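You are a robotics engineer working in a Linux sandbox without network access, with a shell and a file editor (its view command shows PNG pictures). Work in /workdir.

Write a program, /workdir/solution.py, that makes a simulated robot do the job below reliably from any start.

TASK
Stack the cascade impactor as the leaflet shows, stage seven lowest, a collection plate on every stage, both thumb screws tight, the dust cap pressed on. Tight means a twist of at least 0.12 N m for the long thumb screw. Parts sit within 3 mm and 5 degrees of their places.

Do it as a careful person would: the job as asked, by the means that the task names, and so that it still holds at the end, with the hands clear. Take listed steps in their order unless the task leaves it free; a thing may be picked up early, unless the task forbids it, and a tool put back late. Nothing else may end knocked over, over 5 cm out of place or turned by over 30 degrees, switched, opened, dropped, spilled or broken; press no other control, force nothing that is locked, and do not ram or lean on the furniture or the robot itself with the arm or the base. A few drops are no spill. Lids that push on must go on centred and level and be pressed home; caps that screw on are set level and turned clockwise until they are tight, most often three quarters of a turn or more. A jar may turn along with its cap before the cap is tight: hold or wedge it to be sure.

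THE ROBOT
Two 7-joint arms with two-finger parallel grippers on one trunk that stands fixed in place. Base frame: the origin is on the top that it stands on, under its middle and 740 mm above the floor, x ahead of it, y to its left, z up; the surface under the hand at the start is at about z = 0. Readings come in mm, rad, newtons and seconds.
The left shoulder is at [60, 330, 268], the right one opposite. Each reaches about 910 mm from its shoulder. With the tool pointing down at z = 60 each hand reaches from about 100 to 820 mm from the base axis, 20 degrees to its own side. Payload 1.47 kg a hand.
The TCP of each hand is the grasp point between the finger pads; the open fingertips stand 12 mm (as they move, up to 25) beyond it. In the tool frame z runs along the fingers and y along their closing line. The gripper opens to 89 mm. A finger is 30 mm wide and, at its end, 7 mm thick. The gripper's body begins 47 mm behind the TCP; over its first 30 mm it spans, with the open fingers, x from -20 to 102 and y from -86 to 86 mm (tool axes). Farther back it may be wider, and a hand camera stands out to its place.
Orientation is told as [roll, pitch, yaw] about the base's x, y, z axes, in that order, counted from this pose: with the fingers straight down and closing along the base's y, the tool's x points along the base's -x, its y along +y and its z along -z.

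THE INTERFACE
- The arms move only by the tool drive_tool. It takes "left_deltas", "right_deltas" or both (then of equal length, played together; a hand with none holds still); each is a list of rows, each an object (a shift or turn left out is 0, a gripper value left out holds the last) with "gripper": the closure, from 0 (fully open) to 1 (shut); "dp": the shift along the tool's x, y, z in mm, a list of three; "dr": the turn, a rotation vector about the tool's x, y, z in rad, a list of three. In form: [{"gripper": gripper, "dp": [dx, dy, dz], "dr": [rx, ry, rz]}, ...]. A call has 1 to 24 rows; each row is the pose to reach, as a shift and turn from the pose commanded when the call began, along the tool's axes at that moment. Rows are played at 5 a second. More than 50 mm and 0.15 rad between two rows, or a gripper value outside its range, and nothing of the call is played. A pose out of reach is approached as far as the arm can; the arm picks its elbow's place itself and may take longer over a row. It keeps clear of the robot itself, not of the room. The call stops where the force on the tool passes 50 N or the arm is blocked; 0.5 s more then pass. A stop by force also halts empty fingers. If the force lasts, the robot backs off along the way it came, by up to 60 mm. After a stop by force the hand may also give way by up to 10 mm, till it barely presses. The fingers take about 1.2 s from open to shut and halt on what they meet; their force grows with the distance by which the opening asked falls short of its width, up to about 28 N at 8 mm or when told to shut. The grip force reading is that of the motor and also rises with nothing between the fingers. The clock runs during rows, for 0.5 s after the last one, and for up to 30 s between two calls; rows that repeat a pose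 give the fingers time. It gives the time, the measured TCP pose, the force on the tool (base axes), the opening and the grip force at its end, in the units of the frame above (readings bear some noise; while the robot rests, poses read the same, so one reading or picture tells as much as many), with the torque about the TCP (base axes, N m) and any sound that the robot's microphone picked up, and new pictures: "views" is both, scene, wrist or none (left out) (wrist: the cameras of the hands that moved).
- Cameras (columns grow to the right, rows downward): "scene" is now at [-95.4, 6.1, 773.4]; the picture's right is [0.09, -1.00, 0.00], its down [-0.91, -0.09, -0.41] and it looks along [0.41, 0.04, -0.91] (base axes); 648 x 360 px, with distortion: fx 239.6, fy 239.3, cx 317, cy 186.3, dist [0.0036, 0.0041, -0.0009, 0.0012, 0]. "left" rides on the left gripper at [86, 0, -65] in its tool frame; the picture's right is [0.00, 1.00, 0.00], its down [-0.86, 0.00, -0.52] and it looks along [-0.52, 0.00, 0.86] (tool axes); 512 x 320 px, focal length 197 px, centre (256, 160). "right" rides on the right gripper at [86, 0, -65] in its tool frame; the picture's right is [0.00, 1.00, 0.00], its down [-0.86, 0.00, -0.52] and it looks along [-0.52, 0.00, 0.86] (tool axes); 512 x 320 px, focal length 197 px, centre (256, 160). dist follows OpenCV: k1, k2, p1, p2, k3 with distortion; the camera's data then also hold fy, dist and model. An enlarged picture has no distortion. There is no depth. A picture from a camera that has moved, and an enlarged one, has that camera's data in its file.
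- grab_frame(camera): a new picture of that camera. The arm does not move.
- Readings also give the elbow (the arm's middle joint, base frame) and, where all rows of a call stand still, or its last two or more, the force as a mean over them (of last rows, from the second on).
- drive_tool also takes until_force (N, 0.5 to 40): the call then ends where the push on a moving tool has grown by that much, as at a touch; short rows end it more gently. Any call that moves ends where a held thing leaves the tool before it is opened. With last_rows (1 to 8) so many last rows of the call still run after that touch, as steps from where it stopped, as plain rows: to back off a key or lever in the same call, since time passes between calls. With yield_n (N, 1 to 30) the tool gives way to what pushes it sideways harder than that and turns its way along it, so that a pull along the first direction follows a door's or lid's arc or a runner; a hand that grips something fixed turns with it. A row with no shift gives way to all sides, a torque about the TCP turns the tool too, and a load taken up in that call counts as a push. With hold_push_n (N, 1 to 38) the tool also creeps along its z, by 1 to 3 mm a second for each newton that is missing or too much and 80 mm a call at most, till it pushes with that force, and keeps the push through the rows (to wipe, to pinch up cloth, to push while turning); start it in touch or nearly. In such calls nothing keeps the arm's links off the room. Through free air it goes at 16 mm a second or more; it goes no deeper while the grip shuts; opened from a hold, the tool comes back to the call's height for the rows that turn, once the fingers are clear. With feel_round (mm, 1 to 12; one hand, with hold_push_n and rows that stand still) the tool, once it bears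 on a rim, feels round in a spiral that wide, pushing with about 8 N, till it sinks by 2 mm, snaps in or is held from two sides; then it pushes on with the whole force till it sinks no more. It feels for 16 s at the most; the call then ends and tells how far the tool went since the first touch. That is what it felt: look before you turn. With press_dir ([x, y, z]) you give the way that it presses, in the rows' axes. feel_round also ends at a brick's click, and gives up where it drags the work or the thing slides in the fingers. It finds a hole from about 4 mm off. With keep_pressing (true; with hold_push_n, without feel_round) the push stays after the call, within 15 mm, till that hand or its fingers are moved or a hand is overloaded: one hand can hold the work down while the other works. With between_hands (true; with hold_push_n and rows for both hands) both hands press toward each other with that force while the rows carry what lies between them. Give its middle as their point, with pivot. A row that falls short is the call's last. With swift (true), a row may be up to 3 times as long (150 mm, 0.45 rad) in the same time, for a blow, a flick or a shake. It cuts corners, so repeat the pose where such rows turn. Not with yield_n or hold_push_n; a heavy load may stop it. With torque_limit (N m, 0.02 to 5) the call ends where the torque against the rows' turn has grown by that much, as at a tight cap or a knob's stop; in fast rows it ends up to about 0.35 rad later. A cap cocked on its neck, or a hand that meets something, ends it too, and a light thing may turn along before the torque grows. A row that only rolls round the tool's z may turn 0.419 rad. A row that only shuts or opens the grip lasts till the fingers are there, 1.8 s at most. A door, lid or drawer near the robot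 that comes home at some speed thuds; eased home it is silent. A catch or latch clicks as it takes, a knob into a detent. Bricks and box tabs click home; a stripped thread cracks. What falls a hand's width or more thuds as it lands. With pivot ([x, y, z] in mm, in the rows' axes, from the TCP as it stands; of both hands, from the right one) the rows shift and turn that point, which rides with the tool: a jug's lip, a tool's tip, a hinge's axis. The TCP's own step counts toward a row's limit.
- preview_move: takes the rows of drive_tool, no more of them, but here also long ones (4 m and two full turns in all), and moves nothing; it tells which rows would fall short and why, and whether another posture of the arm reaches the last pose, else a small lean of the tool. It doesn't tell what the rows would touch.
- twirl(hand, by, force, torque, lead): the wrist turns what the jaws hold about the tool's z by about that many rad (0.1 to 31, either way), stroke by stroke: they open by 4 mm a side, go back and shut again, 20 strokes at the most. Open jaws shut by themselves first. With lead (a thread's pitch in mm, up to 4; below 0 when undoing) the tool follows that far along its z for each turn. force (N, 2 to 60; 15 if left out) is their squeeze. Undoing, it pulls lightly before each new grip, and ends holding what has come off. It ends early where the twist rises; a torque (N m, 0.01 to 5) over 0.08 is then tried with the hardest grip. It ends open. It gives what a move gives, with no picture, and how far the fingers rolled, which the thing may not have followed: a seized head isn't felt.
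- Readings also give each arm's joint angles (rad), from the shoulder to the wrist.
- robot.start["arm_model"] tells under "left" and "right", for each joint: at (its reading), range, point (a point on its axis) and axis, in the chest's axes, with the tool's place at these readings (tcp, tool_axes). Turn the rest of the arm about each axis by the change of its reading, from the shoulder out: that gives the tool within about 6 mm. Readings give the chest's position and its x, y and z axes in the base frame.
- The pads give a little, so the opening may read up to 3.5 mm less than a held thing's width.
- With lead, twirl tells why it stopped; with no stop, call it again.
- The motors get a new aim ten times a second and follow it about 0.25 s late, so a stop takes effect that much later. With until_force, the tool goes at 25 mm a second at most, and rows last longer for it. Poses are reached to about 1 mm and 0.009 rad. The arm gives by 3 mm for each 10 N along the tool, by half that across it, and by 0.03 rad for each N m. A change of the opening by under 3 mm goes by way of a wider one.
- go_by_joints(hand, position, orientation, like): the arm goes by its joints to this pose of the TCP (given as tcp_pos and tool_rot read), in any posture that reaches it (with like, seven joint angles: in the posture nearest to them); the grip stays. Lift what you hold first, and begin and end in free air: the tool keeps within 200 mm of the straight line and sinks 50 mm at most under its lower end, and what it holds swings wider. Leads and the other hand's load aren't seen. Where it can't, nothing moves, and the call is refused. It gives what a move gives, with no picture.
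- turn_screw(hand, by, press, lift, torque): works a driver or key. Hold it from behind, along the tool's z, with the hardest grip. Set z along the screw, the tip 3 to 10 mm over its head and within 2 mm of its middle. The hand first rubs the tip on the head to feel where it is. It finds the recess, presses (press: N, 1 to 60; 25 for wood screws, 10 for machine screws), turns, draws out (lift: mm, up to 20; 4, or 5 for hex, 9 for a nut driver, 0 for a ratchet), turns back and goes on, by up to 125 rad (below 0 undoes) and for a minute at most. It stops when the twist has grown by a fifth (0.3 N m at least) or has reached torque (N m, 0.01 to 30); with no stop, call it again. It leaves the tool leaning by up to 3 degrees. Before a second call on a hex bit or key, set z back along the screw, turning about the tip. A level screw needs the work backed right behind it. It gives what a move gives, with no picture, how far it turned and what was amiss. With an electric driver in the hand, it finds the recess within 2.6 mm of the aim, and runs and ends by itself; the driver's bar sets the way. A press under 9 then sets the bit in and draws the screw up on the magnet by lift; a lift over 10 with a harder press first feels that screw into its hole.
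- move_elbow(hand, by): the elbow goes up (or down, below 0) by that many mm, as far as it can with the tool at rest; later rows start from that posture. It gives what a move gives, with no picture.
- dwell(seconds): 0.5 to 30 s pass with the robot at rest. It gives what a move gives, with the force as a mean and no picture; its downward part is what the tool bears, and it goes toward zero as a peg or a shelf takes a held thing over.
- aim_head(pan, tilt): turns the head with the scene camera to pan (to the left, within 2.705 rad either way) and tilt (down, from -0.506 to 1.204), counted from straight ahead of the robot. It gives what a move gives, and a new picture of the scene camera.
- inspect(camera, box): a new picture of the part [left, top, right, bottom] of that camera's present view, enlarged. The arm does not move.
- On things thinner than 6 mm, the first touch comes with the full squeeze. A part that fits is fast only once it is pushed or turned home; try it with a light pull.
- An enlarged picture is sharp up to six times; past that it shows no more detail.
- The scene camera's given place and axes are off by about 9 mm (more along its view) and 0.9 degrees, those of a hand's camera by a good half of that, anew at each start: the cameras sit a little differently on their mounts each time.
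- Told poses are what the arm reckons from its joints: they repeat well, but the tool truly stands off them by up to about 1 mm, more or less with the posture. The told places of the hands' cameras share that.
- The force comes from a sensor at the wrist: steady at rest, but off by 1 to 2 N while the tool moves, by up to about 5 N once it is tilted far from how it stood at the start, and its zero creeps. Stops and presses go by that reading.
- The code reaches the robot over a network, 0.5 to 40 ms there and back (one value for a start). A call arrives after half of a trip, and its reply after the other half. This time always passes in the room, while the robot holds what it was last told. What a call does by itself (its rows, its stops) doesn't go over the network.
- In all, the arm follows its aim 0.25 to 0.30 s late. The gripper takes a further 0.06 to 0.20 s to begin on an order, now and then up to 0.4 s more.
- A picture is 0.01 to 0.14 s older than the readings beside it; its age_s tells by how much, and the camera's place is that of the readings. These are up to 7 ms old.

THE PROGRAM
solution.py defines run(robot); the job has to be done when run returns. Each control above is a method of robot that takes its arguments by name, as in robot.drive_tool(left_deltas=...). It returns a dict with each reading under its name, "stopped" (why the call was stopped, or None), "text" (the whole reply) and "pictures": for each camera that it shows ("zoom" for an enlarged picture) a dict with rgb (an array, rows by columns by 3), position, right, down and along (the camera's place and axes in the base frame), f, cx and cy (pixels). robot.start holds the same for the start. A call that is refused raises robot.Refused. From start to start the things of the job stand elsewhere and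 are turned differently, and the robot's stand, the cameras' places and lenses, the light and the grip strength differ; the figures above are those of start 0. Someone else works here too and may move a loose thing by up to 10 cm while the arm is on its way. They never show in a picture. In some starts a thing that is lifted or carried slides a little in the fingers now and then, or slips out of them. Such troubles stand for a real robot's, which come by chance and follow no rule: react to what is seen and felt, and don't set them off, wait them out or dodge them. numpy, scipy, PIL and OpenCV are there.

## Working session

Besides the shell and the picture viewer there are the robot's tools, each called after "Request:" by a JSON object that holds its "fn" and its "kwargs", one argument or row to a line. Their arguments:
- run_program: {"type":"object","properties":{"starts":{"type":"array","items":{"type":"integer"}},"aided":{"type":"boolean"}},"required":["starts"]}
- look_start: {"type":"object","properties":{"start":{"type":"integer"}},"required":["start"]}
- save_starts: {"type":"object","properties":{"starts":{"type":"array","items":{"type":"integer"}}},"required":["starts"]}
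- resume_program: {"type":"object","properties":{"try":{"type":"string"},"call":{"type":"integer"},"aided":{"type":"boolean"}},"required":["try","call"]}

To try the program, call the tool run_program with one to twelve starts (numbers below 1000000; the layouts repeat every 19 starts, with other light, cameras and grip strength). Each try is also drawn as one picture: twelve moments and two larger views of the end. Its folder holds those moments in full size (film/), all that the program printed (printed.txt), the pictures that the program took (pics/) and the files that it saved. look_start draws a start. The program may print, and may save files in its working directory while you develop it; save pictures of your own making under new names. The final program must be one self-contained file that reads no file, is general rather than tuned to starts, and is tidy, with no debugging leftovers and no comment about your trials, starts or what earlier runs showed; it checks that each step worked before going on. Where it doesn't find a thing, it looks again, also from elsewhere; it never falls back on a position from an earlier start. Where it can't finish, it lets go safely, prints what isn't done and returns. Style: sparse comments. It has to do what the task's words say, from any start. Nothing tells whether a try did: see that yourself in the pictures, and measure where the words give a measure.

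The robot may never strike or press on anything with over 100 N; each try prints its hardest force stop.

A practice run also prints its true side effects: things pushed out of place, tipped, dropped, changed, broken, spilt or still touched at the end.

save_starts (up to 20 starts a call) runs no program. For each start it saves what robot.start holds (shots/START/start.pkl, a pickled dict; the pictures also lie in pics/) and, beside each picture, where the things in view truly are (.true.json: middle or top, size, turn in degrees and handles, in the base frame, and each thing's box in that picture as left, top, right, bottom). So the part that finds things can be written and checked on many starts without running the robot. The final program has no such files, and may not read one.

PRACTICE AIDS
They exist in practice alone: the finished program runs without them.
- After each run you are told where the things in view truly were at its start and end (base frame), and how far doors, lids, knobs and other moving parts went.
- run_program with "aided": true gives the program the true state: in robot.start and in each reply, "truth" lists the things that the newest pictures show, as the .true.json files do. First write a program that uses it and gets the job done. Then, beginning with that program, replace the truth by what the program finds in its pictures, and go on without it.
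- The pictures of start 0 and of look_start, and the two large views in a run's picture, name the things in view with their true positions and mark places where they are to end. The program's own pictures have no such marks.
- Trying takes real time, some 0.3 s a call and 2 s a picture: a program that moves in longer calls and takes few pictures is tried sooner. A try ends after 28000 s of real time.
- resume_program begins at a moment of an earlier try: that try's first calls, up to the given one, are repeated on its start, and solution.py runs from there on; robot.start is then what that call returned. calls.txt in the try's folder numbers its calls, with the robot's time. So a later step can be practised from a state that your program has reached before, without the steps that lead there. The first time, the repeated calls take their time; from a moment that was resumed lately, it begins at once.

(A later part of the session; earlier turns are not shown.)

```bash
cd /workdir && sed -n 1,520p solution.py
```

```text
"""Assembles the cascade impactor of the leaflet. Lengths are in mm, angles in rad."""
from contextlib import suppress
from functools import partial
from itertools import product

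import cv2
import numpy as np
from scipy.optimize import least_squares
from scipy.sparse.csgraph import dijkstra
from scipy.spatial.transform import Rotation


class Trouble(Exception):
    """A step did not work."""


class Blocked(Trouble):
    """There is no clear way."""


class Dropped(Trouble):
    """A part has slipped out of the fingers."""


# ---------------------------------------------------------------- geometry

UP = np.array([0.0, 0.0, 1.0])
DOWN = np.diag([-1.0, 1.0, -1.0])


def wrap(angle, period=2 * np.pi):
    return (angle + period / 2) % period - period / 2


def norm(v):
    return np.linalg.norm(v, axis=-1)


def unit(v):
    return v / np.maximum(norm(v), 1e-9)[..., None]


def apart(a, b):
    return norm(np.subtract(a, b)[..., :2])


def bearing(v):
    return np.arctan2(v[1], v[0])


def heading(angle):
    return np.stack([np.cos(angle), np.sin(angle), np.zeros_like(angle)], -1)


def turn(axis, angle):
    angle = np.asarray(angle, float)
    i, j = (axis + 1) % 3, (axis + 2) % 3
    m = np.zeros(angle.shape + (3, 3))
    m[..., axis, axis] = 1
    m[..., i, i] = m[..., j, j] = np.cos(angle)
    m[..., j, i], m[..., i, j] = np.sin(angle), -np.sin(angle)
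    return m


def spin(rotvec):
    return Rotation.from_rotvec(rotvec).as_matrix()


def rotvec(matrix):
    return Rotation.from_matrix(matrix).as_rotvec()


def down(yaw, lean=0.0):
    return turn(2, yaw) @ DOWN @ turn(1, lean)


def grid(*axes):
    return np.stack(np.meshgrid(*axes, indexing='ij'), -1).reshape(-1, len(axes))


def beads(a, b, radius, pitch=None):
    """Spheres (x, y, z, r) strung from a to b."""
    count = int(np.ceil(norm(np.subtract(b, a)) / (pitch or radius))) + 1
    return np.c_[np.linspace(a, b, count), np.full(count, radius)]


# ---------------------------------------------------------------- the arms' shape

SIDE = {'left': 1, 'right': -1}
UPPER_ARM = np.array([52.5, 0.0, 293.0])
FOREARM = np.array([-77.5, 0.0, 342.5])
WRIST_TO_TCP = np.array([-76.0, 0.0, 246.8])
FLANGE = np.diag([-1.0, -1.0, 1.0])
JOINT_LOW = np.array([-3.054, -2.024, -3.054, -0.052, -3.054, -1.658, -3.054])
JOINT_HIGH = np.array([3.054, 2.059, 3.054, 3.159, 3.054, 3.106, 3.054])
DRAWN_IN = np.array([0, -0.6, 0, 1.9, 0, 1.84, 0])
PARKED = np.array([0, -0.45, 0, 1.3, 0, 2.29, 0])
FULL_OPENING = 89.0
CAMERA_PLACE = np.array([86.2, 0.0, -65.3])
CAMERA_TILT = 0.5436
CAMERA_AXES = turn(1, -CAMERA_TILT) @ turn(2, np.pi / 2)

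# (joint frame, origin: shoulder, elbow or wrist, spheres) of the right arm; the left is its mirror image
LINKS = [
    (0, 0, beads((0, 0, -250), (0, 0, 0), 48, 32)),
    (1, 0, beads((0, 80, 0), (0, 80, 135), 49)),
    (1, 0, beads((0, 15, 120), (0, 0, 210), 50)),
    (2, 0, beads((25, 5, 255), (52, 15, 293), 48)),
    (3, 1, beads((0, -75, 0), (-77, -70, 125), 44)),
    (3, 1, beads((-77, -10, 120), (-77, 0, 235), 42)),
    (4, 2, beads((0, -45, -65), (0, -55, 0), 34)),
    (5, 2, beads((0, 0, 0), (-38, 0, 0), 39)),
    (5, 2, beads((-76, 0, 0), (-76, 0, 112), 39)),
    (5, 2, np.array([[-76, 0, 148, 48.0]])),
]
SHOULDER_RADIUS = 55.0
COLUMN = len(LINKS[0][2])
INNER_LINKS = sum(len(link[2]) for link in LINKS[:4])
OUTER_LINKS = sum(len(link[2]) for link in LINKS[:6])
ALL_LINKS = sum(len(link[2]) for link in LINKS)


def shoulder(hand):
    return np.array([60.0, 330.0 * SIDE[hand], 268.0])


def joint_signs(hand):
    return np.where(np.arange(7) % 2, 1, -SIDE[hand])


def fingertip(opening):
    """How far the fingertips stand beyond the TCP."""
    return np.sqrt(55.0 ** 2 - (opening / 2 - 9) ** 2) - 30


def hand_spheres(opening, shut=None):
    """The gripper in the tool frame, while its fingers move between two openings."""
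    half = opening / 2
    tip = fingertip(opening if shut is None else shut)
    spheres = [(87, 0, -79, 24), (55, 0, -105, 24), (-46, 0, -100, 23), (0, 0, -72, 26)]
    for s in (1, -1):
        spheres += [(x, s * (half + 4), tip - 4, 4.5) for x in (-11, 0, 11)]
        spheres += [(x, s * (half + 7), tip - z, 7.5) for x in (-8, 8) for z in (18, 33)]
        spheres += [(0, s * (half + 10), tip - 50, 14), (0, s * (half + 22), tip - 63, 14),
                    (0, s * (47 + 0.72 * half), tip - 67 - 0.37 * half, 10),
                    (0, s * 34, -68, 22), (0, s * 42, -94, 29), (0, s * 44, -165, 15)]
    return np.array(spheres, float)


def chain(hand, q):
    """Joint frames, the (shoulder, elbow, wrist) points, the TCP and the tool axes."""
    q = np.asarray(q) * joint_signs(hand)
    frames = [turn(2, q[..., 0])]
    for k in range(1, 7):
        frames.append(frames[-1] @ turn(1 if k % 2 else 2, q[..., k]))
    elbow = shoulder(hand) + frames[2] @ UPPER_ARM
    wrist = elbow + frames[3] @ FOREARM
    points = (np.broadcast_to(shoulder(hand), elbow.shape), elbow, wrist)
    return frames, points, wrist + frames[5] @ WRIST_TO_TCP, frames[6] @ FLANGE


def tool_pose(hand, q):
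    return chain(hand, q)[2:]


def arm_spheres(hand, q, tool):
    frames, points, tcp, axes = chain(hand, np.atleast_2d(q))
    mirror = [1, -SIDE[hand], 1]
    placed = [(frames[f], points[o], s[:, :3] * mirror) for f, o, s in LINKS] + [(axes, tcp, tool[:, :3])]
    centres = np.concatenate([p[:, None] + s @ m.transpose(0, 2, 1) for m, p, s in placed], 1)
    return centres, np.concatenate([link[2][:, 3] for link in LINKS] + [tool[:, 3]])


def joint_room(q):
    return np.minimum(q - JOINT_LOW, JOINT_HIGH - q).min(-1)


def postures(hand, tcp, axes):
    """Joint angles that put the tool at a pose, sampled along the last joint."""
    q7 = np.arange(-3, 3.001, 0.05)
    r6 = axes @ FLANGE @ turn(2, -q7)
    reach = tcp - r6 @ WRIST_TO_TCP - shoulder(hand)
    a, b = norm(UPPER_ARM), norm(FOREARM)
    bend = (norm(reach) ** 2 - a * a - b * b) / (2 * a * b)
    q4 = np.arcsin(UPPER_ARM[0] / a) - np.arcsin(FOREARM[0] / b) + np.arccos(np.clip(bend, -1, 1))
    folded = UPPER_ARM + turn(1, q4) @ FOREARM
    slant = np.arctan2(folded[:, 0], folded[:, 2])
    reach = unit(reach)
    along = (reach * r6[:, :, 1]).sum(1)
    across = r6[:, :, 1] - along[:, None] * reach
    share = -along / np.tan(q4 - slant) / np.maximum(norm(across), 1e-9)
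    ok = (np.abs(bend) < 0.985) & (np.abs(share) < 1)
    q7, r6, reach, q4, slant, across, share = (v[ok] for v in (q7, r6, reach, q4, slant, unit(across), share))
    found = []
    for way in (1, -1):
        out = share[:, None] * across + way * np.sqrt(1 - share ** 2)[:, None] * np.cross(reach, across)
        r3 = np.stack([out, np.cross(reach, out), reach], 2) @ turn(1, -slant)
        wrist = (r3 @ turn(1, q4)).transpose(0, 2, 1) @ r6
        q1, q3 = np.arctan2(r3[:, 1, 2], r3[:, 0, 2]), np.arctan2(r3[:, 2, 1], -r3[:, 2, 0])
        q2 = np.arccos(np.clip(r3[:, 2, 2], -1, 1))
        rest = [q4, np.arctan2(-wrist[:, 0, 1], wrist[:, 1, 1]), np.arctan2(-wrist[:, 2, 0], wrist[:, 2, 2]), q7]
        found += [np.stack([q1, q2, q3] + rest, 1), np.stack([wrap(q1 + np.pi), -q2, wrap(q3 + np.pi)] + rest, 1)]
    q = np.vstack(found) * joint_signs(hand)
    return q[joint_room(q) > 0.04]


def follow(hand, q, tcp, axes):
    """Where postures end up when the tool goes straight to a pose, and whether they get there."""
    for _ in range(12):
        frames, points, at, now = chain(hand, q)
        error = np.c_[(tcp - at) / 300, rotvec(axes @ now.transpose(0, 2, 1))]
        size = norm(error)
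        if size.max() < 2e-3:
            break
        pivots = np.stack([points[o] for o in (0, 0, 0, 1, 2, 2)] + [at], 1)
        about = np.stack([m[:, :, 1 if k % 2 else 2] for k, m in enumerate(frames)], 1) * joint_signs(hand)[:, None]
        rates = np.concatenate([np.cross(about, at[:, None] - pivots) / 300, about], 2)
        step = error * np.minimum(1, 0.12 / np.maximum(size, 1e-9))[:, None]
        q = q + (rates @ np.linalg.solve(rates.transpose(0, 2, 1) @ rates + 1e-3 * np.eye(6), step[..., None]))[..., 0]
    return q, (size < 5e-3) & (joint_room(q) > 0.06) & (q[:, 3] > 0.6)


def awkwardness(q):
    twist = q[:, 2] * np.maximum(np.abs(np.sin(q[:, 1])), 0.4)
    stretched = np.maximum(1.15 - q[:, 3], 0)
    cramped = np.maximum(0.2 - joint_room(q), 0)
    return twist ** 2 + 0.5 * q[:, 4] ** 2 + 0.06 * q[:, 6] ** 2 + 4 * stretched ** 2 + 8 * cramped


def ordinary(q):
    """Whether go_by_joints finds postures again from their tool poses: the wrist ahead, the tool down."""
    frames, points, _, axes = chain('right', q)
    ahead = ((points[2] - points[0]) * frames[0][..., 0]).sum(-1)
    return (ahead > 55) & (axes[..., 2, 2] < -0.65) & (np.abs(q[..., 5] - 1.45) < 1.3)


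def pieces(hand, a, b):
    """The stops of a joint move between which the tool's way is nearly straight."""
    way = tool_pose(hand, np.linspace(a, b, 9))[0]
    if norm(way - np.linspace(way[0], way[-1], 9)).max() < 130 and abs(b[6] - a[6]) < 4.5:
        return [b]
    return pieces(hand, a, (a + b) / 2) + pieces(hand, (a + b) / 2, b)


# ---------------------------------------------------------------- keeping clear

def block(at, top, radius=0.0, half=(0.0, 0.0), yaw=0.0, foot=-50.0):
    """An upright obstacle: a rectangle grown by a radius."""
    return [at[0], at[1], np.cos(yaw), np.sin(yaw), half[0], half[1], radius, foot, top]


def block_distance(points, blocks):
    x, y, c, s, a, b, radius, foot, top = np.array(blocks, np.float32).T
    points = np.asarray(points, np.float32)
    dx, dy, z = points[..., :1] - x, points[..., 1:2] - y, points[..., 2:]
    u, v = np.abs(c * dx + s * dy) - a, np.abs(c * dy - s * dx) - b
    beside = np.sqrt(np.maximum(u, 0) ** 2 + np.maximum(v, 0) ** 2) + np.minimum(np.maximum(u, v), 0) - radius
    over = np.maximum(z - top, foot - z)
    inside = np.minimum(np.maximum(beside, over), 0)
    return (np.sqrt(np.maximum(beside, 0) ** 2 + np.maximum(over, 0) ** 2) + inside).min(-1)


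def sphere_gap(a, a_radii, b, b_radii):
    squares = (a * a).sum(-1)[..., None] + (b * b).sum(-1)[..., None, :] - 2 * a @ b.swapaxes(-1, -2)
    return (np.sqrt(np.maximum(squares, 0)) - a_radii[:, None] - b_radii).min((-1, -2))


def leeway(gap, berth=14.0):
    """What a gap to the robot's own body counts for: its controller keeps a wider berth."""
    return (gap - berth) / 2


MAST = np.vstack([beads((0, 0, 110), (-165, 0, 850), 20, 25), (-125, 0, 810, 100)])
MAST_FOOT = [block((0, 0), 58, 49), block((0, 0), 100, 42), block((-15, 0), 115, 5, (80, 22), 0, 85)]
ARM_FEET = [b for hand in SIDE for b in (block(shoulder(hand), 14, 64),
                                         block(shoulder(hand) - [60, 0, 0], 50, 10, (30, 18)))]


class Space:
    """What one arm, with the spheres of its hand and load, has to keep clear of."""

    def __init__(self, hand, tool, blocks, spheres):
        self.hand, self.tool, self.blocks, self.spheres = hand, tool, blocks, spheres

    def clearance(self, q):
        centres, radii = arm_spheres(self.hand, q, self.tool)
        moving, moving_radii = centres[:, COLUMN:], radii[COLUMN:]
        inner = centres[:, :INNER_LINKS], radii[:INNER_LINKS]
        gaps = [
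            (block_distance(moving, self.blocks) - moving_radii).min(1),
            (centres[:, COLUMN:ALL_LINKS + 3, 2] - radii[COLUMN:ALL_LINKS + 3]).min(1) - 8,
            leeway(sphere_gap(moving, moving_radii, self.spheres[:, :3], self.spheres[:, 3])),
            leeway(sphere_gap(centres[:, OUTER_LINKS:], radii[OUTER_LINKS:], *inner), 20),
        ]
        return np.min(gaps, 0)

    def between(self, a, b):
        return np.linspace(a, b, int(np.abs(b - a) @ [6, 6, 4, 5, 2, 3, 1] / 0.25) + 3)

    def detours(self, ends, count):
        """Postures to go by: folded, with the tool moved off from either end, and random ones between these."""
        nodes = [ends * [1, 0, 0, 0, 0, 0, 1] + folded for folded in (DRAWN_IN, PARKED)]
        offsets = np.vstack([np.outer([70, 160, 280], UP)] + [90 * heading(np.arange(6.0)) + z * UP for z in (0, 120)])
        for end in ends:
            tcp, axes = tool_pose(self.hand, end)
            moved, reached = follow(self.hand, np.tile(end, (len(offsets), 1)), tcp + offsets, axes)
            nodes.append(moved[reached])
        nodes = np.vstack(nodes)
        chance = np.random.default_rng(0)
        mixed = nodes[chance.integers(len(nodes), size=(2, count))].mean(0) + chance.normal(0, 0.25, (count, 7))
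        nodes = np.vstack([nodes, mixed])
        return nodes[(joint_room(nodes) > 0.05) & (nodes[:, 3] > 0.7) & ordinary(nodes)]

    def route(self, start, goal):
        """Postures that lead from start to goal by straight, clear joint moves."""
        ends = np.array([start, goal])
        margins = np.minimum(self.clearance(ends) - 2, 20)
        tcp, axes = tool_pose(self.hand, ends)
        floor = tcp[:, 2].min() - 25

        def wanted(q):
            return np.minimum((margins + np.maximum(norm(q[:, None] - ends) - 0.3, 0) * 15).min(1), 16)

        def passable(a, b):
            q = self.between(a, b)
            at = tool_pose(self.hand, q)[0]
            return at[:, 2].min() > floor and np.all(ordinary(q) | (norm(q - start) < 0.7)) and all(
                np.all(self.clearance(q[k::3]) > wanted(q[k::3])) for k in range(3))

        if passable(start, goal):
            return [goal]
        for count in (60, 500):
            extra = self.detours(ends, count)
            nodes = np.vstack([ends, extra[self.clearance(extra) > wanted(extra)]])
            costs = norm((nodes[:, None] - nodes) * [1, 1, 1, 1, 0.6, 0.6, 0.2]) ** (1 + (count > 60)) + 0.25
            checked = set()
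            for _ in range(3 * count):
                previous = dijkstra(costs, indices=1, return_predecessors=True)[1]
                if previous[0] < 0:
                    break
                path = [0]
                while path[-1] != 1:
                    path.append(previous[path[-1]])
                for a, b in zip(path, path[1:]):
                    if (a, b) not in checked and not passable(nodes[a], nodes[b]):
                        costs[a, b] = costs[b, a] = 0
                        break
                    checked.add((a, b))
                else:
                    return list(nodes[path[1:]])
        raise Blocked(f'no clear way for the {self.hand} arm')


# ---------------------------------------------------------------- the parts
# An outline is an array of edge points, each with its place, its direction and the way that it faces.

def ring(radius, z, at=0.0, outward=False):
    out = heading(np.linspace(0, 2 * np.pi, int(2.5 * radius) + 16, endpoint=False) + radius)
    return np.stack([radius * out + [at, 0, z], np.cross(UP, out), out if outward else 0 * out + UP], 1)


def line(a, b, facing=UP, pitch=3.0):
    points = np.linspace(a, b, int(norm(np.subtract(b, a)) / pitch) + 3)[1:-1]
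    return np.stack([points, 0 * points + unit(np.subtract(b, a)), 0 * points + facing], 1)


def rectangle(a, b, z, outward=False, pitch=3.0):
    corners = np.array([[a, b, z], [-a, b, z], [-a, -b, z], [a, -b, z], [a, b, z]], float)
    return np.vstack([line(p, q, np.cross(unit(q - p), UP) if outward else UP, pitch)
                      for p, q in zip(corners, corners[1:])])


def spigot(z):
    return np.vstack([ring(27.9, z), ring(21.1, z + 4), ring(23, z + 4), ring(24, z + 3.3), ring(20.2, z + 3.3)])


class Kind:
    def __init__(self, name, width, height, bite, outline, length=None, border=4):
        self.name, self.width, self.height, self.length = name, width, height, length or width
        self.bite = bite  # height of the fingertips over the part's foot
        self.border = border  # round the part in a close-up; a fluted knob looks round only from afar
        self.outline = np.vstack(outline)

    def spheres(self):
        if self is SCREW:
            return beads(4 * UP, SHANK * UP, 4, 12)
        if self is YOKE:
            return np.c_[grid(np.linspace(-68, 68, 7), [-10, 0, 10], [6]), np.full(21, 6)]
        return np.c_[(self.width / 2 - 5) * heading(np.arange(8) * np.pi / 4) + 5 * UP, np.full(8, 5)]


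SEAT_HEIGHT, STAGE_PITCH, LUG_HEIGHT, CONE_SHOULDER = 34.0, 18.0, 2.0, 32.0
POST_SPAN, POST_HEIGHT, SHANK, STAND_FLOOR, STAND_HEIGHT = 60.0, 75.0, 143.0, 8.0, 60.0
THREAD_PITCH = 1.0
STAGE_ORDER = ['black', 'purple', 'blue', 'green', 'yellow', 'orange', 'red']
HUES = {'red': 0, 'orange': 24, 'yellow': 48, 'green': 138, 'blue': 218, 'purple': 272}

POSTS = np.vstack([ring(r, z, s * POST_SPAN) for s in (1, -1) for r, z in ((8.9, 75), (5.9, 75), (3.15, 72))])
BASE = Kind('base', 90, 75, 16, [spigot(SEAT_HEIGHT), POSTS, rectangle(85, 45, 12, pitch=5)], 170)
STAGE = Kind('stage', 56, 22, 3.5, [spigot(STAGE_PITCH), ring(28, 0.6, outward=True)])
PLATE = Kind('plate', 39, 10, 3.5, [ring(19.6, 10), ring(17.2, 10), ring(19.4, 0.5, outward=True)])
FILTER = Kind('filter', 39, 10, 3.5, [ring(19.6, 10), ring(19.4, 0.5, outward=True)])
CONE = Kind('cone', 56, 62, 3.5, [ring(27.9, 18), ring(15, 32), ring(8.9, 60.8), ring(8, 62), ring(5.4, 62),
                                  ring(28, 0.6, outward=True)])
YOKE = Kind('yoke', 32, 11, 2.5, [rectangle(74, 16, 11), rectangle(74, 16, 0, True), ring(9.8, 11),
                                  ring(3.8, 11, POST_SPAN), ring(3.8, 11, -POST_SPAN)], 148)
SCREW = Kind('screw', 24, 155, 143.5, [ring(11.1, 155), ring(11.8, SHANK + 0.6, outward=True)], border=35)
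CAP = Kind('cap', 24, 15.4, 4, [ring(10.4, 15.4), ring(11.9, 14), ring(11.9, 0.3, outward=True)])
POST = Kind('post', 18, POST_HEIGHT, 20, [ring(8.9, POST_HEIGHT)])
FOOTPRINT = np.vstack([POSTS, rectangle(85, 45, 12)])
TUBE_TOP = np.vstack([ring(8.9, -1.2), ring(8, 0), ring(5.4, 0)])
YOKE_HOLE = np.vstack([ring(3.8, 0), ring(3.8, -YOKE.height, outward=True) * [[1], [1], [-1]]])
SCREW_TIP = np.vstack([line((0, s * r, a), (0, s * r, b), (-1, 0, 0), 2)
                       for s in (1, -1) for r, a, b in ((3, 0, 14), (2.4, 18, 40))]
                      + [ring(3, 0, outward=True), ring(2.4, 14, outward=True)] * 2)


class Thing:
    """A part on the table, by the middle of its foot."""

    def __init__(self, kind, at, yaw=0.0, colour=None, score=0.0):
        self.kind, self.at, self.yaw, self.colour, self.score = kind, np.array(at, float), yaw, colour, score
        self.rough = self.relayed = False
        self.filter_votes = {FILTER: 1, PLATE: -1}.get(kind, 0)

    @property
    def name(self):
        return f'{self.colour} {self.kind.name}' if self.colour else self.kind.name

    def blocks(self):
        at, kind = self.at, self.kind
        grown = 8.0 if self.rough and kind.height > 70 else 0.0
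        if kind is BASE:
            posts = [block(at + s * POST_SPAN * heading(self.yaw), POST_HEIGHT, 9 + grown) for s in (1, -1)]
            return posts + [block(at, 12, grown, (85, 45), self.yaw), block(at, SEAT_HEIGHT + 4, 28 + grown),
                            block(at, 27, 4 + grown, (0, 46), self.yaw)]
        if kind is YOKE:
            return [block(at, at[2] + kind.height, grown, (74, 16), self.yaw)]
        if kind is CONE:
            return [block(at, at[2] + top, radius) for top, radius in ((19, 28), (26, 22), (32, 15), (62, 9))]
        return [block(at, at[2] + kind.height, kind.width / 2 + grown)]

    def resembles(self, other):
        return self.name == other.name or {self.kind, other.kind} == {PLATE, FILTER}

    def outranks(self, earlier):
        """Whether this sighting is to be believed over an earlier one at the same place."""
        if self.resembles(earlier):
            return earlier.rough or not self.rough
        weight, earlier_weight = (t.score * t.kind.length * (0.6 if t.rough else 1) for t in (self, earlier))
        return weight > earlier_weight


def overlap(a, b, margin=-8.0):
    small, large = sorted((a, b), key=lambda thing: thing.kind.length)
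    return block_distance(small.at * [1, 1, 0] - 20 * UP, large.blocks()) < small.kind.width / 2 + margin


# ---------------------------------------------------------------- pictures

def edge_field(image):
    """Edge strength relative to the local contrast, as a vector at twice the angle of the edge's normal."""
    smooth = cv2.GaussianBlur(image, (0, 0), 0.8)
    gx, gy = cv2.Sobel(smooth, -1, 1, 0) / 8, cv2.Sobel(smooth, -1, 0, 1) / 8
    xx, yy, xy = (gx * gx).sum(2), (gy * gy).sum(2), (gx * gy).sum(2)
    energy = xx + yy
    scale = cv2.dilate(energy, np.ones((5, 5))) + 4 * np.median(energy[::3, ::3]) + 0.3
    return np.dstack([(xx - yy) / scale, 2 * xy / scale])


def without_shadows(field):
    levels = (127.5 + 127 * field).astype(np.uint8)
    return field + 1 - np.dstack([cv2.medianBlur(part, 13) for part in cv2.split(levels)]) / np.float32(127)


def lookup(image, uv, border=cv2.BORDER_CONSTANT):
    flat = np.clip(uv, -9999, 9999).astype(np.float32).reshape(-1, uv.shape[-2], 2)
    values = cv2.remap(image, flat, None, cv2.INTER_LINEAR, borderMode=border)
    return values.reshape(uv.shape[:-1] + image.shape[2:])


def distinct(ranked, spacing, count):
    kept = []
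    while len(ranked) and len(kept) < count:
        kept.append(ranked[0])
        ranked = ranked[norm(ranked - ranked[0]) > spacing]
    return np.array(kept)


class View:
    def __init__(self, position, axes, f, centre, rgb):
        self.position, self.axes, self.f, self.centre = position, axes, f, np.array(centre)
        self.rgb = np.asarray(rgb, np.float32)
        self.size = np.array(self.rgb.shape[1::-1])
        self.fields = {}
        self.told = self.tool = None
        self.close = False

    @classmethod
    def of(cls, picture):
        rgb, f, centre = picture['rgb'], picture['f'], (picture['cx'] - 0.5, picture['cy'] - 0.5)
        if 'dist' in picture:
            lens = np.array([[f, 0, centre[0]], [0, f, centre[1]], [0, 0, 1]])
            rgb = cv2.undistort(np.ascontiguousarray(rgb), lens, np.array(picture['dist'], float))
        axes = spin(rotvec(np.stack([picture[k] for k in ('right', 'down', 'along')], 1)))
        return cls(np.array(picture['position'], float), axes, f, centre, rgb)

    def pixels(self, points):
        seen = (points - self.position) @ self.axes
        return seen[..., :2] / np.maximum(seen[..., 2:], 1) * self.f + self.centre

    def on_plane(self, uv, z):
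        rays = np.insert((uv - self.centre) / self.f, 2, 1, -1) @ self.axes.T
        return self.position + rays * (z - self.position[2]) / np.minimum(rays[..., 2:], -0.05)

    def frames(self, points):
        uv = self.pixels(points)
        return np.all((uv > 1) & (uv < self.size - 2), -1)

    def grain(self, points):
```

```bash
cd /workdir && sed -n 520,1050p solution.py
```

```text
    def grain(self, points):
        """The stretch of the table that a pixel covers."""
        steps = np.stack([self.pixels(points + e) - self.pixels(points) for e in np.eye(3)[:2]], -1)
        return np.maximum(np.abs(np.linalg.det(steps)), 1e-6) ** -0.5

    def colours(self, points):
        return lookup(self.rgb, self.pixels(points), cv2.BORDER_REPLICATE)

    def edges(self, blur=0):
        if not self.fields:
            self.fields[0] = without_shadows(edge_field(self.rgb)) if self.close else edge_field(self.rgb)
        if blur not in self.fields:
            self.fields[blur] = cv2.GaussianBlur(self.fields[0], (0, 0), blur)
        return self.fields[blur]

    def match(self, outline, at, axes, blur=0):
        """How well an outline lies on edges, from about 0 to 1, for one pose or many."""
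        seen_axes = (axes.swapaxes(-1, -2) @ self.axes).astype(np.float32)
        outline = outline.astype(np.float32)
        points = outline[:, 0] @ seen_axes + ((at - self.position) @ self.axes).astype(np.float32)[..., None, :]
        ways = outline[:, 1] @ seen_axes
        flat = points[..., :2] / np.maximum(points[..., 2:], 1)
        dx, dy = np.moveaxis(ways[..., :2] - flat * ways[..., 2:], -1, 0)
        field = lookup(self.edges(blur), flat * self.f + self.centre.astype(np.float32))
        along = (field[..., 0] * (dy * dy - dx * dx) - 2 * field[..., 1] * dx * dy) / (dx * dx + dy * dy + 1e-9)
        return along.mean(-1)

    def facing(self, outline, at, axes):
        return outline[((self.position - at - outline[:, 0] @ axes.T) * (outline[:, 2] @ axes.T)).sum(1) > 0]

    def fit(self, outline, at, axes, across, depth=0.0, turns=(0, 0, 0), pivot=None):
        """The best (place, axes, match) of an outline within the given ranges, found from coarse to fine."""
        outline = self.facing(outline, at, axes)
        pivot = np.median(outline[:, 0, 2]) * UP if pivot is None else pivot
        ranges = np.r_[np.broadcast_to(across, 2), depth, turns]
        free = np.flatnonzero(ranges)

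        def poses(values):
            x = np.zeros((len(values), 6))
            x[:, free] = values
            middle = at + axes @ pivot + x[:, :2] @ axes[:, :2].T
            rays = self.position - middle
            turned = axes @ spin(x[:, 3:])
            return middle + rays * x[:, 2:3] / (rays @ axes[:, 2:]) - turned @ pivot, turned

        places, turned = poses(np.vstack([np.zeros(len(free)), np.eye(len(free)) * 1e-3]))
        uv = self.pixels(places[:, None] + outline[:, 0] @ turned.transpose(0, 2, 1))
        per_pixel = np.minimum(1e-3 / np.maximum(norm(uv[1:] - uv[0]).max(1), 1e-9), ranges[free])
        step = 1.0
        while np.prod(2 * np.round(ranges[free] / per_pixel / step) + 1) > 2500:
            step *= 1.2
        tried = grid(*[np.arange(-n, n + 1) for n in np.round(ranges[free] / per_pixel / step)]) * step
        around = grid(*[[-1, 0, 1]] * len(free))
        around = around[np.abs(around).sum(1) <= 2]
        while True:
            scores = self.match(outline[::2] if step > 2 else outline, *poses(tried * per_pixel), int(step / 1.7))
            best = distinct(tried[np.argsort(-scores)[:300]], 1.5 * max(step, 1), 14 if step > 0.7 else 3)
            if step < 0.1:
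                place, turned = poses(best[:1] * per_pixel)
                return place[0], turned[0], float(scores.max())
            step *= 0.7
            tried = (best[:, None] + around * step).reshape(-1, len(free))
            tried = np.clip(tried, -ranges[free] / per_pixel, ranges[free] / per_pixel)


# ---------------------------------------------------------------- finding things

def shade(view, at, z, radii):
    """Colours on circles round a part's axis, relative to the table's colour."""
    around = heading(np.linspace(0, 2 * np.pi, 24, endpoint=False))
    own = view.colours(np.vstack([at * [1, 1, 0] + z * UP + r * around for r in radii]))
    table = view.colours(np.vstack([at * [1, 1, 0] + z * UP + (max(radii) + r) * around for r in (18, 25, 32)]))
    return own / np.maximum(np.median(table, 0), 1)


def colour_name(shades):
    hue, saturation, value = cv2.cvtColor(np.median(shades, 0).reshape(1, 1, 3), cv2.COLOR_RGB2HSV)[0, 0]
    if saturation > 0.33 and saturation * value > 0.2:
        return min(HUES, key=lambda name: abs(wrap(hue - HUES[name], 360)))
    return 'black' if value < 0.55 else 'grey'


def unbroken(view, outline, at, axes):
    """Whether every side of a round outline lies on edges."""
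    outline = view.facing(outline, at, axes)
    sides = bearing(outline[:, 0].T) % (2 * np.pi) // (np.pi / 3)
    return min(view.match(outline[sides == k], at, axes) for k in range(6)) > 0.12


def examine(view, kind, at, across, depth=0.0, yaw=None):
    """The thing with the shape of this kind that stands near a place, or None."""
    sweep = {BASE: np.pi / 2 if yaw is None else 0.1, YOKE: 0.1}.get(kind, 0)
    if kind in (PLATE, FILTER):
        foot, _, score = view.fit(FILTER.outline, at, np.eye(3), across, depth)
        face = shade(view, foot, foot[2] + 10, (5, 10, 14, 16)).mean(1)
        kind = FILTER if score > 0.48 and face.mean() > 1.25 and face.std() < 0.07 * face.mean() else PLATE
    at, axes, score = view.fit(kind.outline, at, turn(2, yaw or 0.0), across, depth, (0, 0, sweep))
    colour, right = None, False
    if kind is STAGE:
        colour = colour_name(shade(view, at, at[2] + 20, (19, 22, 25)))
        right = colour != 'grey' and score > 0.25
    elif kind in (PLATE, FILTER):
        right = score > 0.3 and colour_name(shade(view, at, at[2] + 10, (5, 10, 18))) == 'grey'
    elif kind is CAP:
        right = score > 0.42 and colour_name(shade(view, at, at[2] + 15, (3, 7))) == 'red'
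    elif kind is SCREW:
        face = shade(view, at, at[2] + 155, (2, 5, 8)).mean(1)
        least_score, most_grain = (0.33, 0.16) if view.close else (0.42, 0.07)
        right = score > least_score and face.mean() < 0.7 and face.std() < most_grain * face.mean()
    elif kind is CONE:
        bore = shade(view, at, at[2] + 62, (1, 2.5)).mean()
        right = score > 0.27 and bore < 0.8 and colour_name(shade(view, at, at[2] + 24, (20, 24))) == 'grey'
    elif kind is BASE:
        right = score > 0.29 and view.match(POSTS, at, axes) > 0.15
    elif kind is YOKE:
        right = score > 0.35
    if right and (kind in (CONE, BASE, YOKE) or unbroken(view, kind.outline, at, axes)):
        return Thing(kind, at, bearing(axes[:, 0]), colour, score)
    return None


def ring_peaks(field, radius):
    """Pixels round which edges form a circle of this radius, the clearest first."""
    v, u = np.mgrid[-int(radius) - 3:int(radius) + 4, -int(radius) - 3:int(radius) + 4]
    band = np.exp(-0.5 * ((np.hypot(u, v) - radius) / 0.7) ** 2)
    angle = 2 * np.arctan2(v, u)
    response = sum(cv2.filter2D(field[..., k], -1, band * wave(angle) / band.sum())
                   for k, wave in enumerate((np.cos, np.sin)))
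    peaks = np.argwhere((response > 0.17) & (response == cv2.dilate(response, np.ones((13, 13)))))
    return peaks[np.argsort(-response[tuple(peaks.T)])]


def legible(view, points, zoom=1):
    steep = apart(points, view.position) < 1.45 * view.position[2]
    return view.frames(points) & (view.grain(points) < 2.1 * zoom) & steep


def bare(view, at, radius):
    """Whether the table shows no edge round a place."""
    steps = np.arange(-radius, radius + 0.1, 1.5)
    patch = grid(steps, steps, [0.0]).reshape(len(steps), len(steps), 3)
    grey = cv2.GaussianBlur(np.log(view.colours(at * [1, 1, 0] + patch) + 10), (0, 0), 1)
    contrast = np.abs(grey - cv2.GaussianBlur(grey, (0, 0), 3)).max(2)
    return np.percentile(contrast[norm(patch) < radius], 98) < 0.03


def detect(view, in_sight, depth):
    """All parts that a picture shows; in_sight tells which points it can show at all."""
    cells = grid(np.arange(-330, 880, 30.0), np.arange(-930, 931, 30.0), [0.0])
    cells = cells[legible(view, cells)]
    if len(cells) < 4:
        return []
    pitch = float(np.clip(np.median(view.grain(cells)), 0.9, 1.4))
    xs, ys = (np.arange(cells[:, k].min() - 45, cells[:, k].max() + 45, pitch) for k in (0, 1))
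    ground = grid(xs, ys, [0.0]).reshape(len(xs), len(ys), 3)
    flat = view.colours(ground)
    field = edge_field(flat) * view.frames(ground)[..., None]
    guesses = []
    for kinds, radius, z in (([STAGE, CONE], 28, 18), ([STAGE], 22, 22), ([PLATE], 19.3, 10), ([CAP], 11.5, 14),
                             ([BASE], 22, 38), ([BASE], 28, 34), ([SCREW], 11.7, 163)):
        shrink = 1 - z / view.position[2]
        if shrink < 0.3:
            continue
        tops = view.position + (ground[tuple(ring_peaks(field, radius / shrink / pitch).T)] - view.position) * shrink
        for top in tops[in_sight(tops)][:25]:
            colour = colour_name(shade(view, top, z, (0.4 * radius, 0.75 * radius)))
            suits = {STAGE: colour != 'grey', CAP: colour == 'red', SCREW: shade(view, top, z, (3, 7)).mean() < 0.7}
            foot = top * [1, 1, 0]
            guesses += [(kind, foot + STAND_FLOOR * UP * (kind is SCREW), None) for kind in kinds
                        if suits.get(kind, colour == 'grey')]
    brightness = cv2.GaussianBlur(flat.max(2), (0, 0), 1)
    table = cv2.resize(cv2.medianBlur(brightness[::6, ::6].astype(np.uint8), 25), brightness.shape[::-1])
    for blob in cv2.findContours((brightness < 0.6 * table).astype(np.uint8), cv2.RETR_LIST, cv2.CHAIN_APPROX_NONE)[0]:
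        middle, (a, b), angle = cv2.minAreaRect(ground[blob[:, 0, 1], blob[:, 0, 0], :2].astype(np.float32))
        if 135 < max(a, b) < 175 and 26 < min(a, b) < 58:
            at = view.position + (np.r_[middle, 0] - view.position) * (1 - 5.5 / view.position[2])
            if in_sight(at[None])[0]:
                guesses.append((YOKE, at * [1, 1, 0], np.radians(angle + 90 * (b > a))))
    found = []
    for kind, at, yaw in guesses:
        if not any(thing.kind is kind and apart(thing.at, at) < 8 for thing in found):
            thing = examine(view, kind, at, 6, depth, yaw)
            if thing:
                top = thing.at + (at[2] + kind.height / 2) * UP if kind is not SCREW else thing.at + kind.height * UP
                level = view.on_plane(view.pixels(top), top[2] - thing.at[2] + at[2])
                thing.at = np.r_[level[:2], at[2]]
                found.append(thing)
    kept = []
    for thing in sorted(found, key=lambda t: -t.score * t.kind.width):
        if not any(overlap(thing, other) for other in kept):
            kept.append(thing)
    return [thing for thing in kept
            if view.frames(thing.at + thing.kind.outline[:, 0] @ turn(2, thing.yaw).T).mean() > 0.95]


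LEAFLET_HALF_WIDTH, LEAFLET_RUN, LEAFLET_HEIGHT, LEAFLET_FOOT, TABLE_DEPTH = 210.0, 140.0, 264.0, 190.0, 900.0


def find_leaflet(view):
    """The middle of the leaflet's front edge and the bearing in which it leans back, or None."""
    def sheet(across, up):
        return np.stack(np.broadcast_arrays(up * LEAFLET_RUN, across * LEAFLET_HALF_WIDTH, up * LEAFLET_HEIGHT), -1)

    grey = np.log(view.rgb.mean(2) + 10)
    ink = np.minimum(cv2.morphologyEx(grey, cv2.MORPH_BLACKHAT, np.ones((7, 7))), 0.3)
    ink = cv2.GaussianBlur(ink, (0, 0), 3)
    inside = sheet(*grid(np.linspace(-0.85, 0.85, 7), np.linspace(0.1, 0.8, 5)).T)
    beside = sheet(*np.vstack([grid([-1.2, 1.2], [0.1, 0.4, 0.8]), grid([-0.7, 0, 0.7], [-0.1, 1.15])]).T)
    places = grid(np.arange(150, 800, 15.0), np.arange(-550, 550, 15.0), [0.0])
    corners = sheet(np.array([-1, 1, 1, -1, -1]), np.array([0, 0, 1, 1, 0]))
    outline = np.vstack([line(a, b, (-1, 0, 0.5), 8) for a, b in zip(corners, corners[1:])])
    fits = []
    for yaw in np.arange(-1.4, 1.41, 0.1):
        on, off = (lookup(ink, view.pixels(places[:, None] + points @ turn(2, yaw).T)) for points in (inside, beside))
        printed = np.sqrt(on).mean(1) - 0.5 * np.sqrt(off).mean(1)
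        fits.append(view.fit(outline, places[printed.argmax()], turn(2, yaw), 70, 0, (0, 0, 0.08)))

    def merit(fit):
        paper, table = (lookup(grey, view.pixels(fit[0] + sheet(*np.vstack([
            grid(np.linspace(-1, 1, 20), [-out]), grid([-1 - out, 1 + out], np.linspace(0, 0.5, 8))]).T) @ fit[1].T))
            for out in (-0.02, 0.04))
        return fit[2] + np.clip(paper - table, 0, 0.25).mean()

    fits = sorted(fits, key=merit)[-8:]
    at, axes, score = max(fits + [view.fit(outline, *fit[:2], 25, 30, (0, 0, 0.12)) for fit in fits], key=merit)
    return (view.on_plane(view.pixels(at), 0), bearing(axes[:, 0])) if score > 0.22 else None


def leaflet_blocks(at, yaw):
    fronts = np.arange(8) / 8 * LEAFLET_RUN
    return [block(at + (front + LEAFLET_FOOT) / 2 * heading(yaw), (k + 1) / 8 * LEAFLET_HEIGHT, 8,
                  ((LEAFLET_FOOT - front) / 2, LEAFLET_HALF_WIDTH + 10), yaw) for k, front in enumerate(fronts)]


def find_wall(view, at, yaw):
    """A point and the bearing of the wall, from the dark ledge at the table's back behind the leaflet."""
    grey = np.log(view.rgb.mean(2) + 10)
    along = np.r_[-700:-250:15, 250:700:15][:, None]
    best = []
    for angle in yaw + np.arange(-0.22, 0.221, 0.015):
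        for distance in np.arange(200, 400, 5.0):
            ledge = at + distance * heading(angle) + along * heading(angle + np.pi / 2)
            front, dark, back = (lookup(grey, view.pixels(ledge + d * heading(angle)), cv2.BORDER_REPLICATE)
                                 for d in (-25, 0, 55))
            best.append((np.clip(np.minimum(front, back) - dark, 0, 0.3).mean(), distance, angle))
    score, distance, angle = max(best)
    if score < 0.04:
        distance, angle = 220, yaw
    return at + (distance + 10) * heading(angle), angle


# ---------------------------------------------------------------- driving an arm

class Arm:
    def __init__(self, robot, hand, readings):
        self.robot, self.hand, self.readings = robot, hand, readings
        self.aim = self.pose
        self.opening = FULL_OPENING
        self.mount = np.zeros(6)
        self.calibrated = False
        self.camera_offsets = []
        self.lens = View.of(readings['pictures'][hand])
        self.load = None

    @property
    def pose(self):
        axes = Rotation.from_euler('xyz', self.read('tool_rot')).as_matrix() @ DOWN
        return self.read('tcp_pos'), axes

    @property
    def joints(self):
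        return self.read('joint angles')

    def read(self, name):
        return np.array(self.readings[f'{self.hand}_{name}'], float)

    def call(self, control, **arguments):
        try:
            reply = getattr(self.robot, control)(**arguments)
        except self.robot.Refused as refusal:
            raise Blocked(f'{control} refused: {refusal}')
        self.readings.update(reply)
        if self.load and control != 'dwell' and 'left the tool' in str(reply.get('stopped')):
            self.aim = self.pose
            raise Dropped(f'the {self.load.thing.name} has slipped out')
        return reply

    def spheres(self):
        if self.load is None:
            return hand_spheres(self.opening)
        return np.vstack([hand_spheres(self.load.thing.kind.width), self.load.spheres()])

    def jump(self, q):
        """A straight joint move; tells whether the arm kept to it."""
        for stop in pieces(self.hand, self.joints, q):
            tcp, axes = tool_pose(self.hand, stop)
            reply = self.call('go_by_joints', hand=self.hand, position=tcp.tolist(), like=stop.tolist(),
                              orientation=Rotation.from_matrix(axes @ DOWN).as_euler('xyz').tolist())
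            self.aim = tcp, axes
            if reply['stopped'] or norm(self.pose[0] - tcp) > 8:
                self.aim = self.pose
                raise Trouble(f"the {self.hand} arm was stopped: {reply['stopped']}")
            if np.abs(self.joints - stop).max() > 0.45:
                return False
        return True

    def rows(self, tcp, axes, step):
        origin, frame = self.aim
        shift, twist = (tcp - origin) @ frame, rotvec(frame.T @ axes)
        count = int(max(norm(shift) / step, norm(twist) / 0.14)) + 1
        return [{'dp': (shift * k / count).tolist(), 'dr': (twist * k / count).tolist()} for k in range(1, count + 1)]

    def can_play(self, rows):
        return 'fall short' not in self.call('preview_move', **{f'{self.hand}_deltas': rows})['text']

    def reaches(self, tcp, axes):
        return self.can_play(self.rows(tcp, axes, 40)[-24:])

    def drive(self, rows, **options):
        origin, frame = self.aim
        reply = self.call('drive_tool', **{f'{self.hand}_deltas': rows}, **options)
        shift, twist = frame @ rows[-1].get('dp', np.zeros(3)), np.array(rows[-1].get('dr', np.zeros(3)))
        self.aim = origin + shift, frame @ spin(twist)
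        if {'hold_push_n', 'yield_n'} & set(options) or 'out of reach' in reply['text']:
            self.aim = self.pose
        elif reply['stopped']:
            share = (self.pose[0] - origin) @ shift / max(shift @ shift, 1e-6)
            self.aim = origin + shift * share, frame @ spin(twist * share)
        return reply

    def move(self, tcp, axes=None, step=30, **options):
        """A straight move of the tool; tells whether it got there."""
        axes = self.aim[1] if axes is None else axes
        while True:
            rows = self.rows(tcp, axes, step)
            reply = self.drive(rows[:24], **options)
            if reply['stopped'] or 'out of reach' in reply['text']:
                return False
            if len(rows) <= 24:
                return True

    def shift(self, by, **options):
        return self.move(self.aim[0] + by, **options)

    def grip(self, opening):
        if opening != self.opening:
            self.opening = opening
            self.drive([{'gripper': float(np.clip(1 - opening / FULL_OPENING, 0, 1))}] * 2)
        return float(self.read('grip_width'))

    def holds(self):
        return self.read('grip_width') > self.load.thing.kind.width / 2

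    def roll_rows(self, goal):
        """Rows that bring the last joint to an angle, counted clockwise."""
        angle = goal - joint_signs(self.hand)[6] * self.joints[6]
        return [{'dr': [0, 0, turned]} for turned in np.linspace(0, angle, int(abs(angle) / 0.41) + 2)[1:]]

    def roll(self, goal, opening, **options):
        """Sets the fingers and turns about the tool's axis; tells whether the turn was completed."""
        rows = self.roll_rows(goal)
        if opening != self.opening:
            self.opening = opening
            rows.insert(0, {'gripper': 1 - opening / FULL_OPENING})
        tcp = self.aim[0]
        if self.drive(rows, **options)['stopped']:
            self.aim = tcp, self.pose[1]
            return False
        return True

    def twirl(self, angle, torque):
        """Turns a knob on; tells whether the twist rose to the torque."""
        reply = self.call('twirl', hand=self.hand, by=angle, lead=THREAD_PITCH, torque=torque)
        self.aim, self.opening = self.pose, float(self.read('grip_width'))
        return 'torque asked' in str(reply['stopped'])

    def settle(self, point, goal, tolerance=0.3, level=False):
        """Corrects the aim until a point of the tool frame stands over the goal, or at it."""
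        for attempt in range(10):
            tcp, axes = self.pose
            error = (goal - tcp - axes @ point) * [1, 1, level]
            if norm(error) < tolerance + 0.03 * attempt or norm(error) > 5:
                break
            self.shift(0.7 * error)

    def height_over(self, goal):
        tcp, axes = self.pose
        return (tcp + axes @ self.load.at - goal)[2]

    def mounted(self, view, mount=None):
        mount = self.mount if mount is None else mount
        return View(view.position + view.axes @ mount[:3], view.axes @ spin(mount[3:]), view.f, view.centre, view.rgb)

    def camera(self, tcp, axes):
        """The view that the hand's camera would have from a pose."""
        lens = self.lens
        return self.mounted(View(tcp + axes @ CAMERA_PLACE, axes @ CAMERA_AXES, lens.f, lens.centre, lens.rgb))

    def picture(self, box=None):
        if box is None:
            told = View.of(self.call('grab_frame', camera=self.hand)['pictures'][self.hand])
        else:
            told = View.of(self.call('inspect', camera=self.hand, box=box)['pictures']['zoom'])
        axes = told.axes @ CAMERA_AXES.T
        self.camera_offsets.append(told.position - axes @ CAMERA_PLACE - self.pose[0])
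        told.position = told.position - np.median(self.camera_offsets, 0)
        view = self.mounted(told)
        view.told, view.tool = told, (told.position - axes @ CAMERA_PLACE, axes)
        return view

    def close_up(self, points, margin=10.0):
        camera = self.camera(*self.pose)
        uv = camera.pixels(np.reshape(points, (-1, 1, 3)) + margin * grid([-1, 1], [-1, 1], [0])).reshape(-1, 2)
        size = camera.size * np.clip((np.ptp(uv, axis=0) / camera.size).max(), 1 / 6, 1)
        corner = np.clip((uv.min(0) + uv.max(0) - size) / 2, 0, camera.size - size)
        view = self.picture(np.r_[corner, corner + size].round().astype(int).tolist())
        view.close = True
        return view


class Load:
    """A part in the fingers, by its foot and axes in the tool frame."""

    def __init__(self, thing, tool, at, axes):
        self.thing, self.at, self.axes = thing, (at - tool[0]) @ tool[1], tool[1].T @ axes

    @property
    def lean(self):
        return np.arcsin(self.axes[0, 2])

    def spheres(self):
        body = self.thing.kind.spheres()
        return np.c_[self.at + body[:, :3] @ self.axes.T, body[:, 3]]

    def tool_pose(self, at, yaw):
        """Where the tool has to be for the part to stand level at a place."""
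        axes = turn(2, yaw) @ self.axes.T
        return at - axes @ self.at, axes


# ---------------------------------------------------------------- the bench: what stands where, and ways through it

HEAD_TILT = 1.2
HOVER = 115.0
PARTS = (['base', 'filter', 'cone', 'yoke', 'cap', 'screw', 'screw'] + ['plate'] * len(STAGE_ORDER)
         + [f'{colour} stage' for colour in STAGE_ORDER])


def hand_fits(tool, low, high, axes, blocks, margin=1.0):
    hand = np.linspace(low, high, 9)[:, None] + tool[:, :3] @ axes.T
    return (block_distance(hand, blocks) - tool[:, 3]).min() > margin


def way_up(thing, axes):
    """How a hand comes and goes, for each mm of height: along its fingers where a part lies free on the table."""
    return axes[:, 2] / axes[2, 2] if thing and thing.at[2] < 1 else UP


def crowding(gap):
    return np.where(gap > 1, 10 / (np.clip(gap, 1, 30) + 2), np.inf)


class Way:
    """How an arm works at a tool pose: its postures from there up, and where the other arm parks."""

    def __init__(self, arm, cost, tcp, axes, tool, postures):
        self.arm, self.cost, self.tcp, self.axes, self.tool, self.postures = arm, cost, tcp, axes, tool, postures
        self.park = None


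class Bench:
    def __init__(self, robot):
        self.readings = dict(robot.start)
        self.arms = [Arm(robot, hand, self.readings) for hand in SIDE]
        self.call = self.arms[0].call
        self.things, self.fixtures, self.screw_stand, self.stack = [], [], [], []
        self.cells = self.unseen = None
        self.failed_ways = []
        self.on_table = [np.zeros(3)]

    def other(self, arm):
        return self.arms[arm is self.arms[0]]

    def named(self, name):
        return [thing for thing in self.things if thing.name == name]

    def blocks(self, without=None):
        loose = [b for thing in self.things + self.stack if thing is not without for b in thing.blocks()]
        return MAST_FOOT + ARM_FEET + self.fixtures + self.screw_stand + loose

    def body(self, arm):
        centres, radii = arm_spheres(arm.hand, arm.joints, arm.spheres())
        radii[COLUMN - 1] = SHOULDER_RADIUS
        return np.c_[centres[0], radii]

    def space(self, arm, without=None):
        return Space(arm.hand, arm.spheres(), self.blocks(without), np.vstack([self.body(self.other(arm)), MAST]))

    def go(self, arm, q):
        if np.abs(q - arm.joints).max() < 0.12 and norm(tool_pose(arm.hand, q)[0] - arm.pose[0]) < 4:
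            return
        for _ in range(3):
            if all(arm.jump(step) for step in self.space(arm).route(arm.joints, q)):
                return
        raise Blocked(f'the {arm.hand} arm does not take the posture')

    def parks(self, arm):
        """Folded postures that are clear of the room, the nearest first."""
        q = PARKED + np.arange(-2.8, 2.81, 0.2)[:, None] * np.eye(7)[0]
        q = q[Space(arm.hand, arm.spheres(), self.blocks(), MAST).clearance(q) > 20]
        return q[np.argsort(np.abs(q[:, 0] - arm.joints[0]))]

    def make_room(self, way):
        """Chooses the other arm's posture for a way."""
        centres, radii = arm_spheres(way.arm.hand, way.postures, way.tool)
        centres, radii = centres.reshape(-1, 3), np.tile(radii, len(centres))
        other = self.other(way.arm)
        parks = self.parks(other)
        bodies, sizes = arm_spheres(other.hand, parks, other.spheres())
        by_the_mast = parks[:, 0] > 1.5
        room = np.minimum(sphere_gap(bodies[:, COLUMN:], sizes[COLUMN:], centres, radii), 140 - 85 * by_the_mast)
        way.park = parks[np.argmax(room > 0.9 * room.max() - 3)]
        way.cost += crowding(leeway(room.max())) - crowding(np.inf)

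    def plan(self, arms, poses, tool, lift=HOVER, without=None, raised=0.0):
        """The best way to one of the poses (tcp, axes, cost), straight down from above, or None."""
        blocks, ways = self.blocks(without), []
        heights = np.linspace(raised, lift, 4)
        for arm in arms:
            fixed = np.vstack([self.body(self.other(arm))[:COLUMN], MAST])
            space = Space(arm.hand, tool, blocks, fixed)
```

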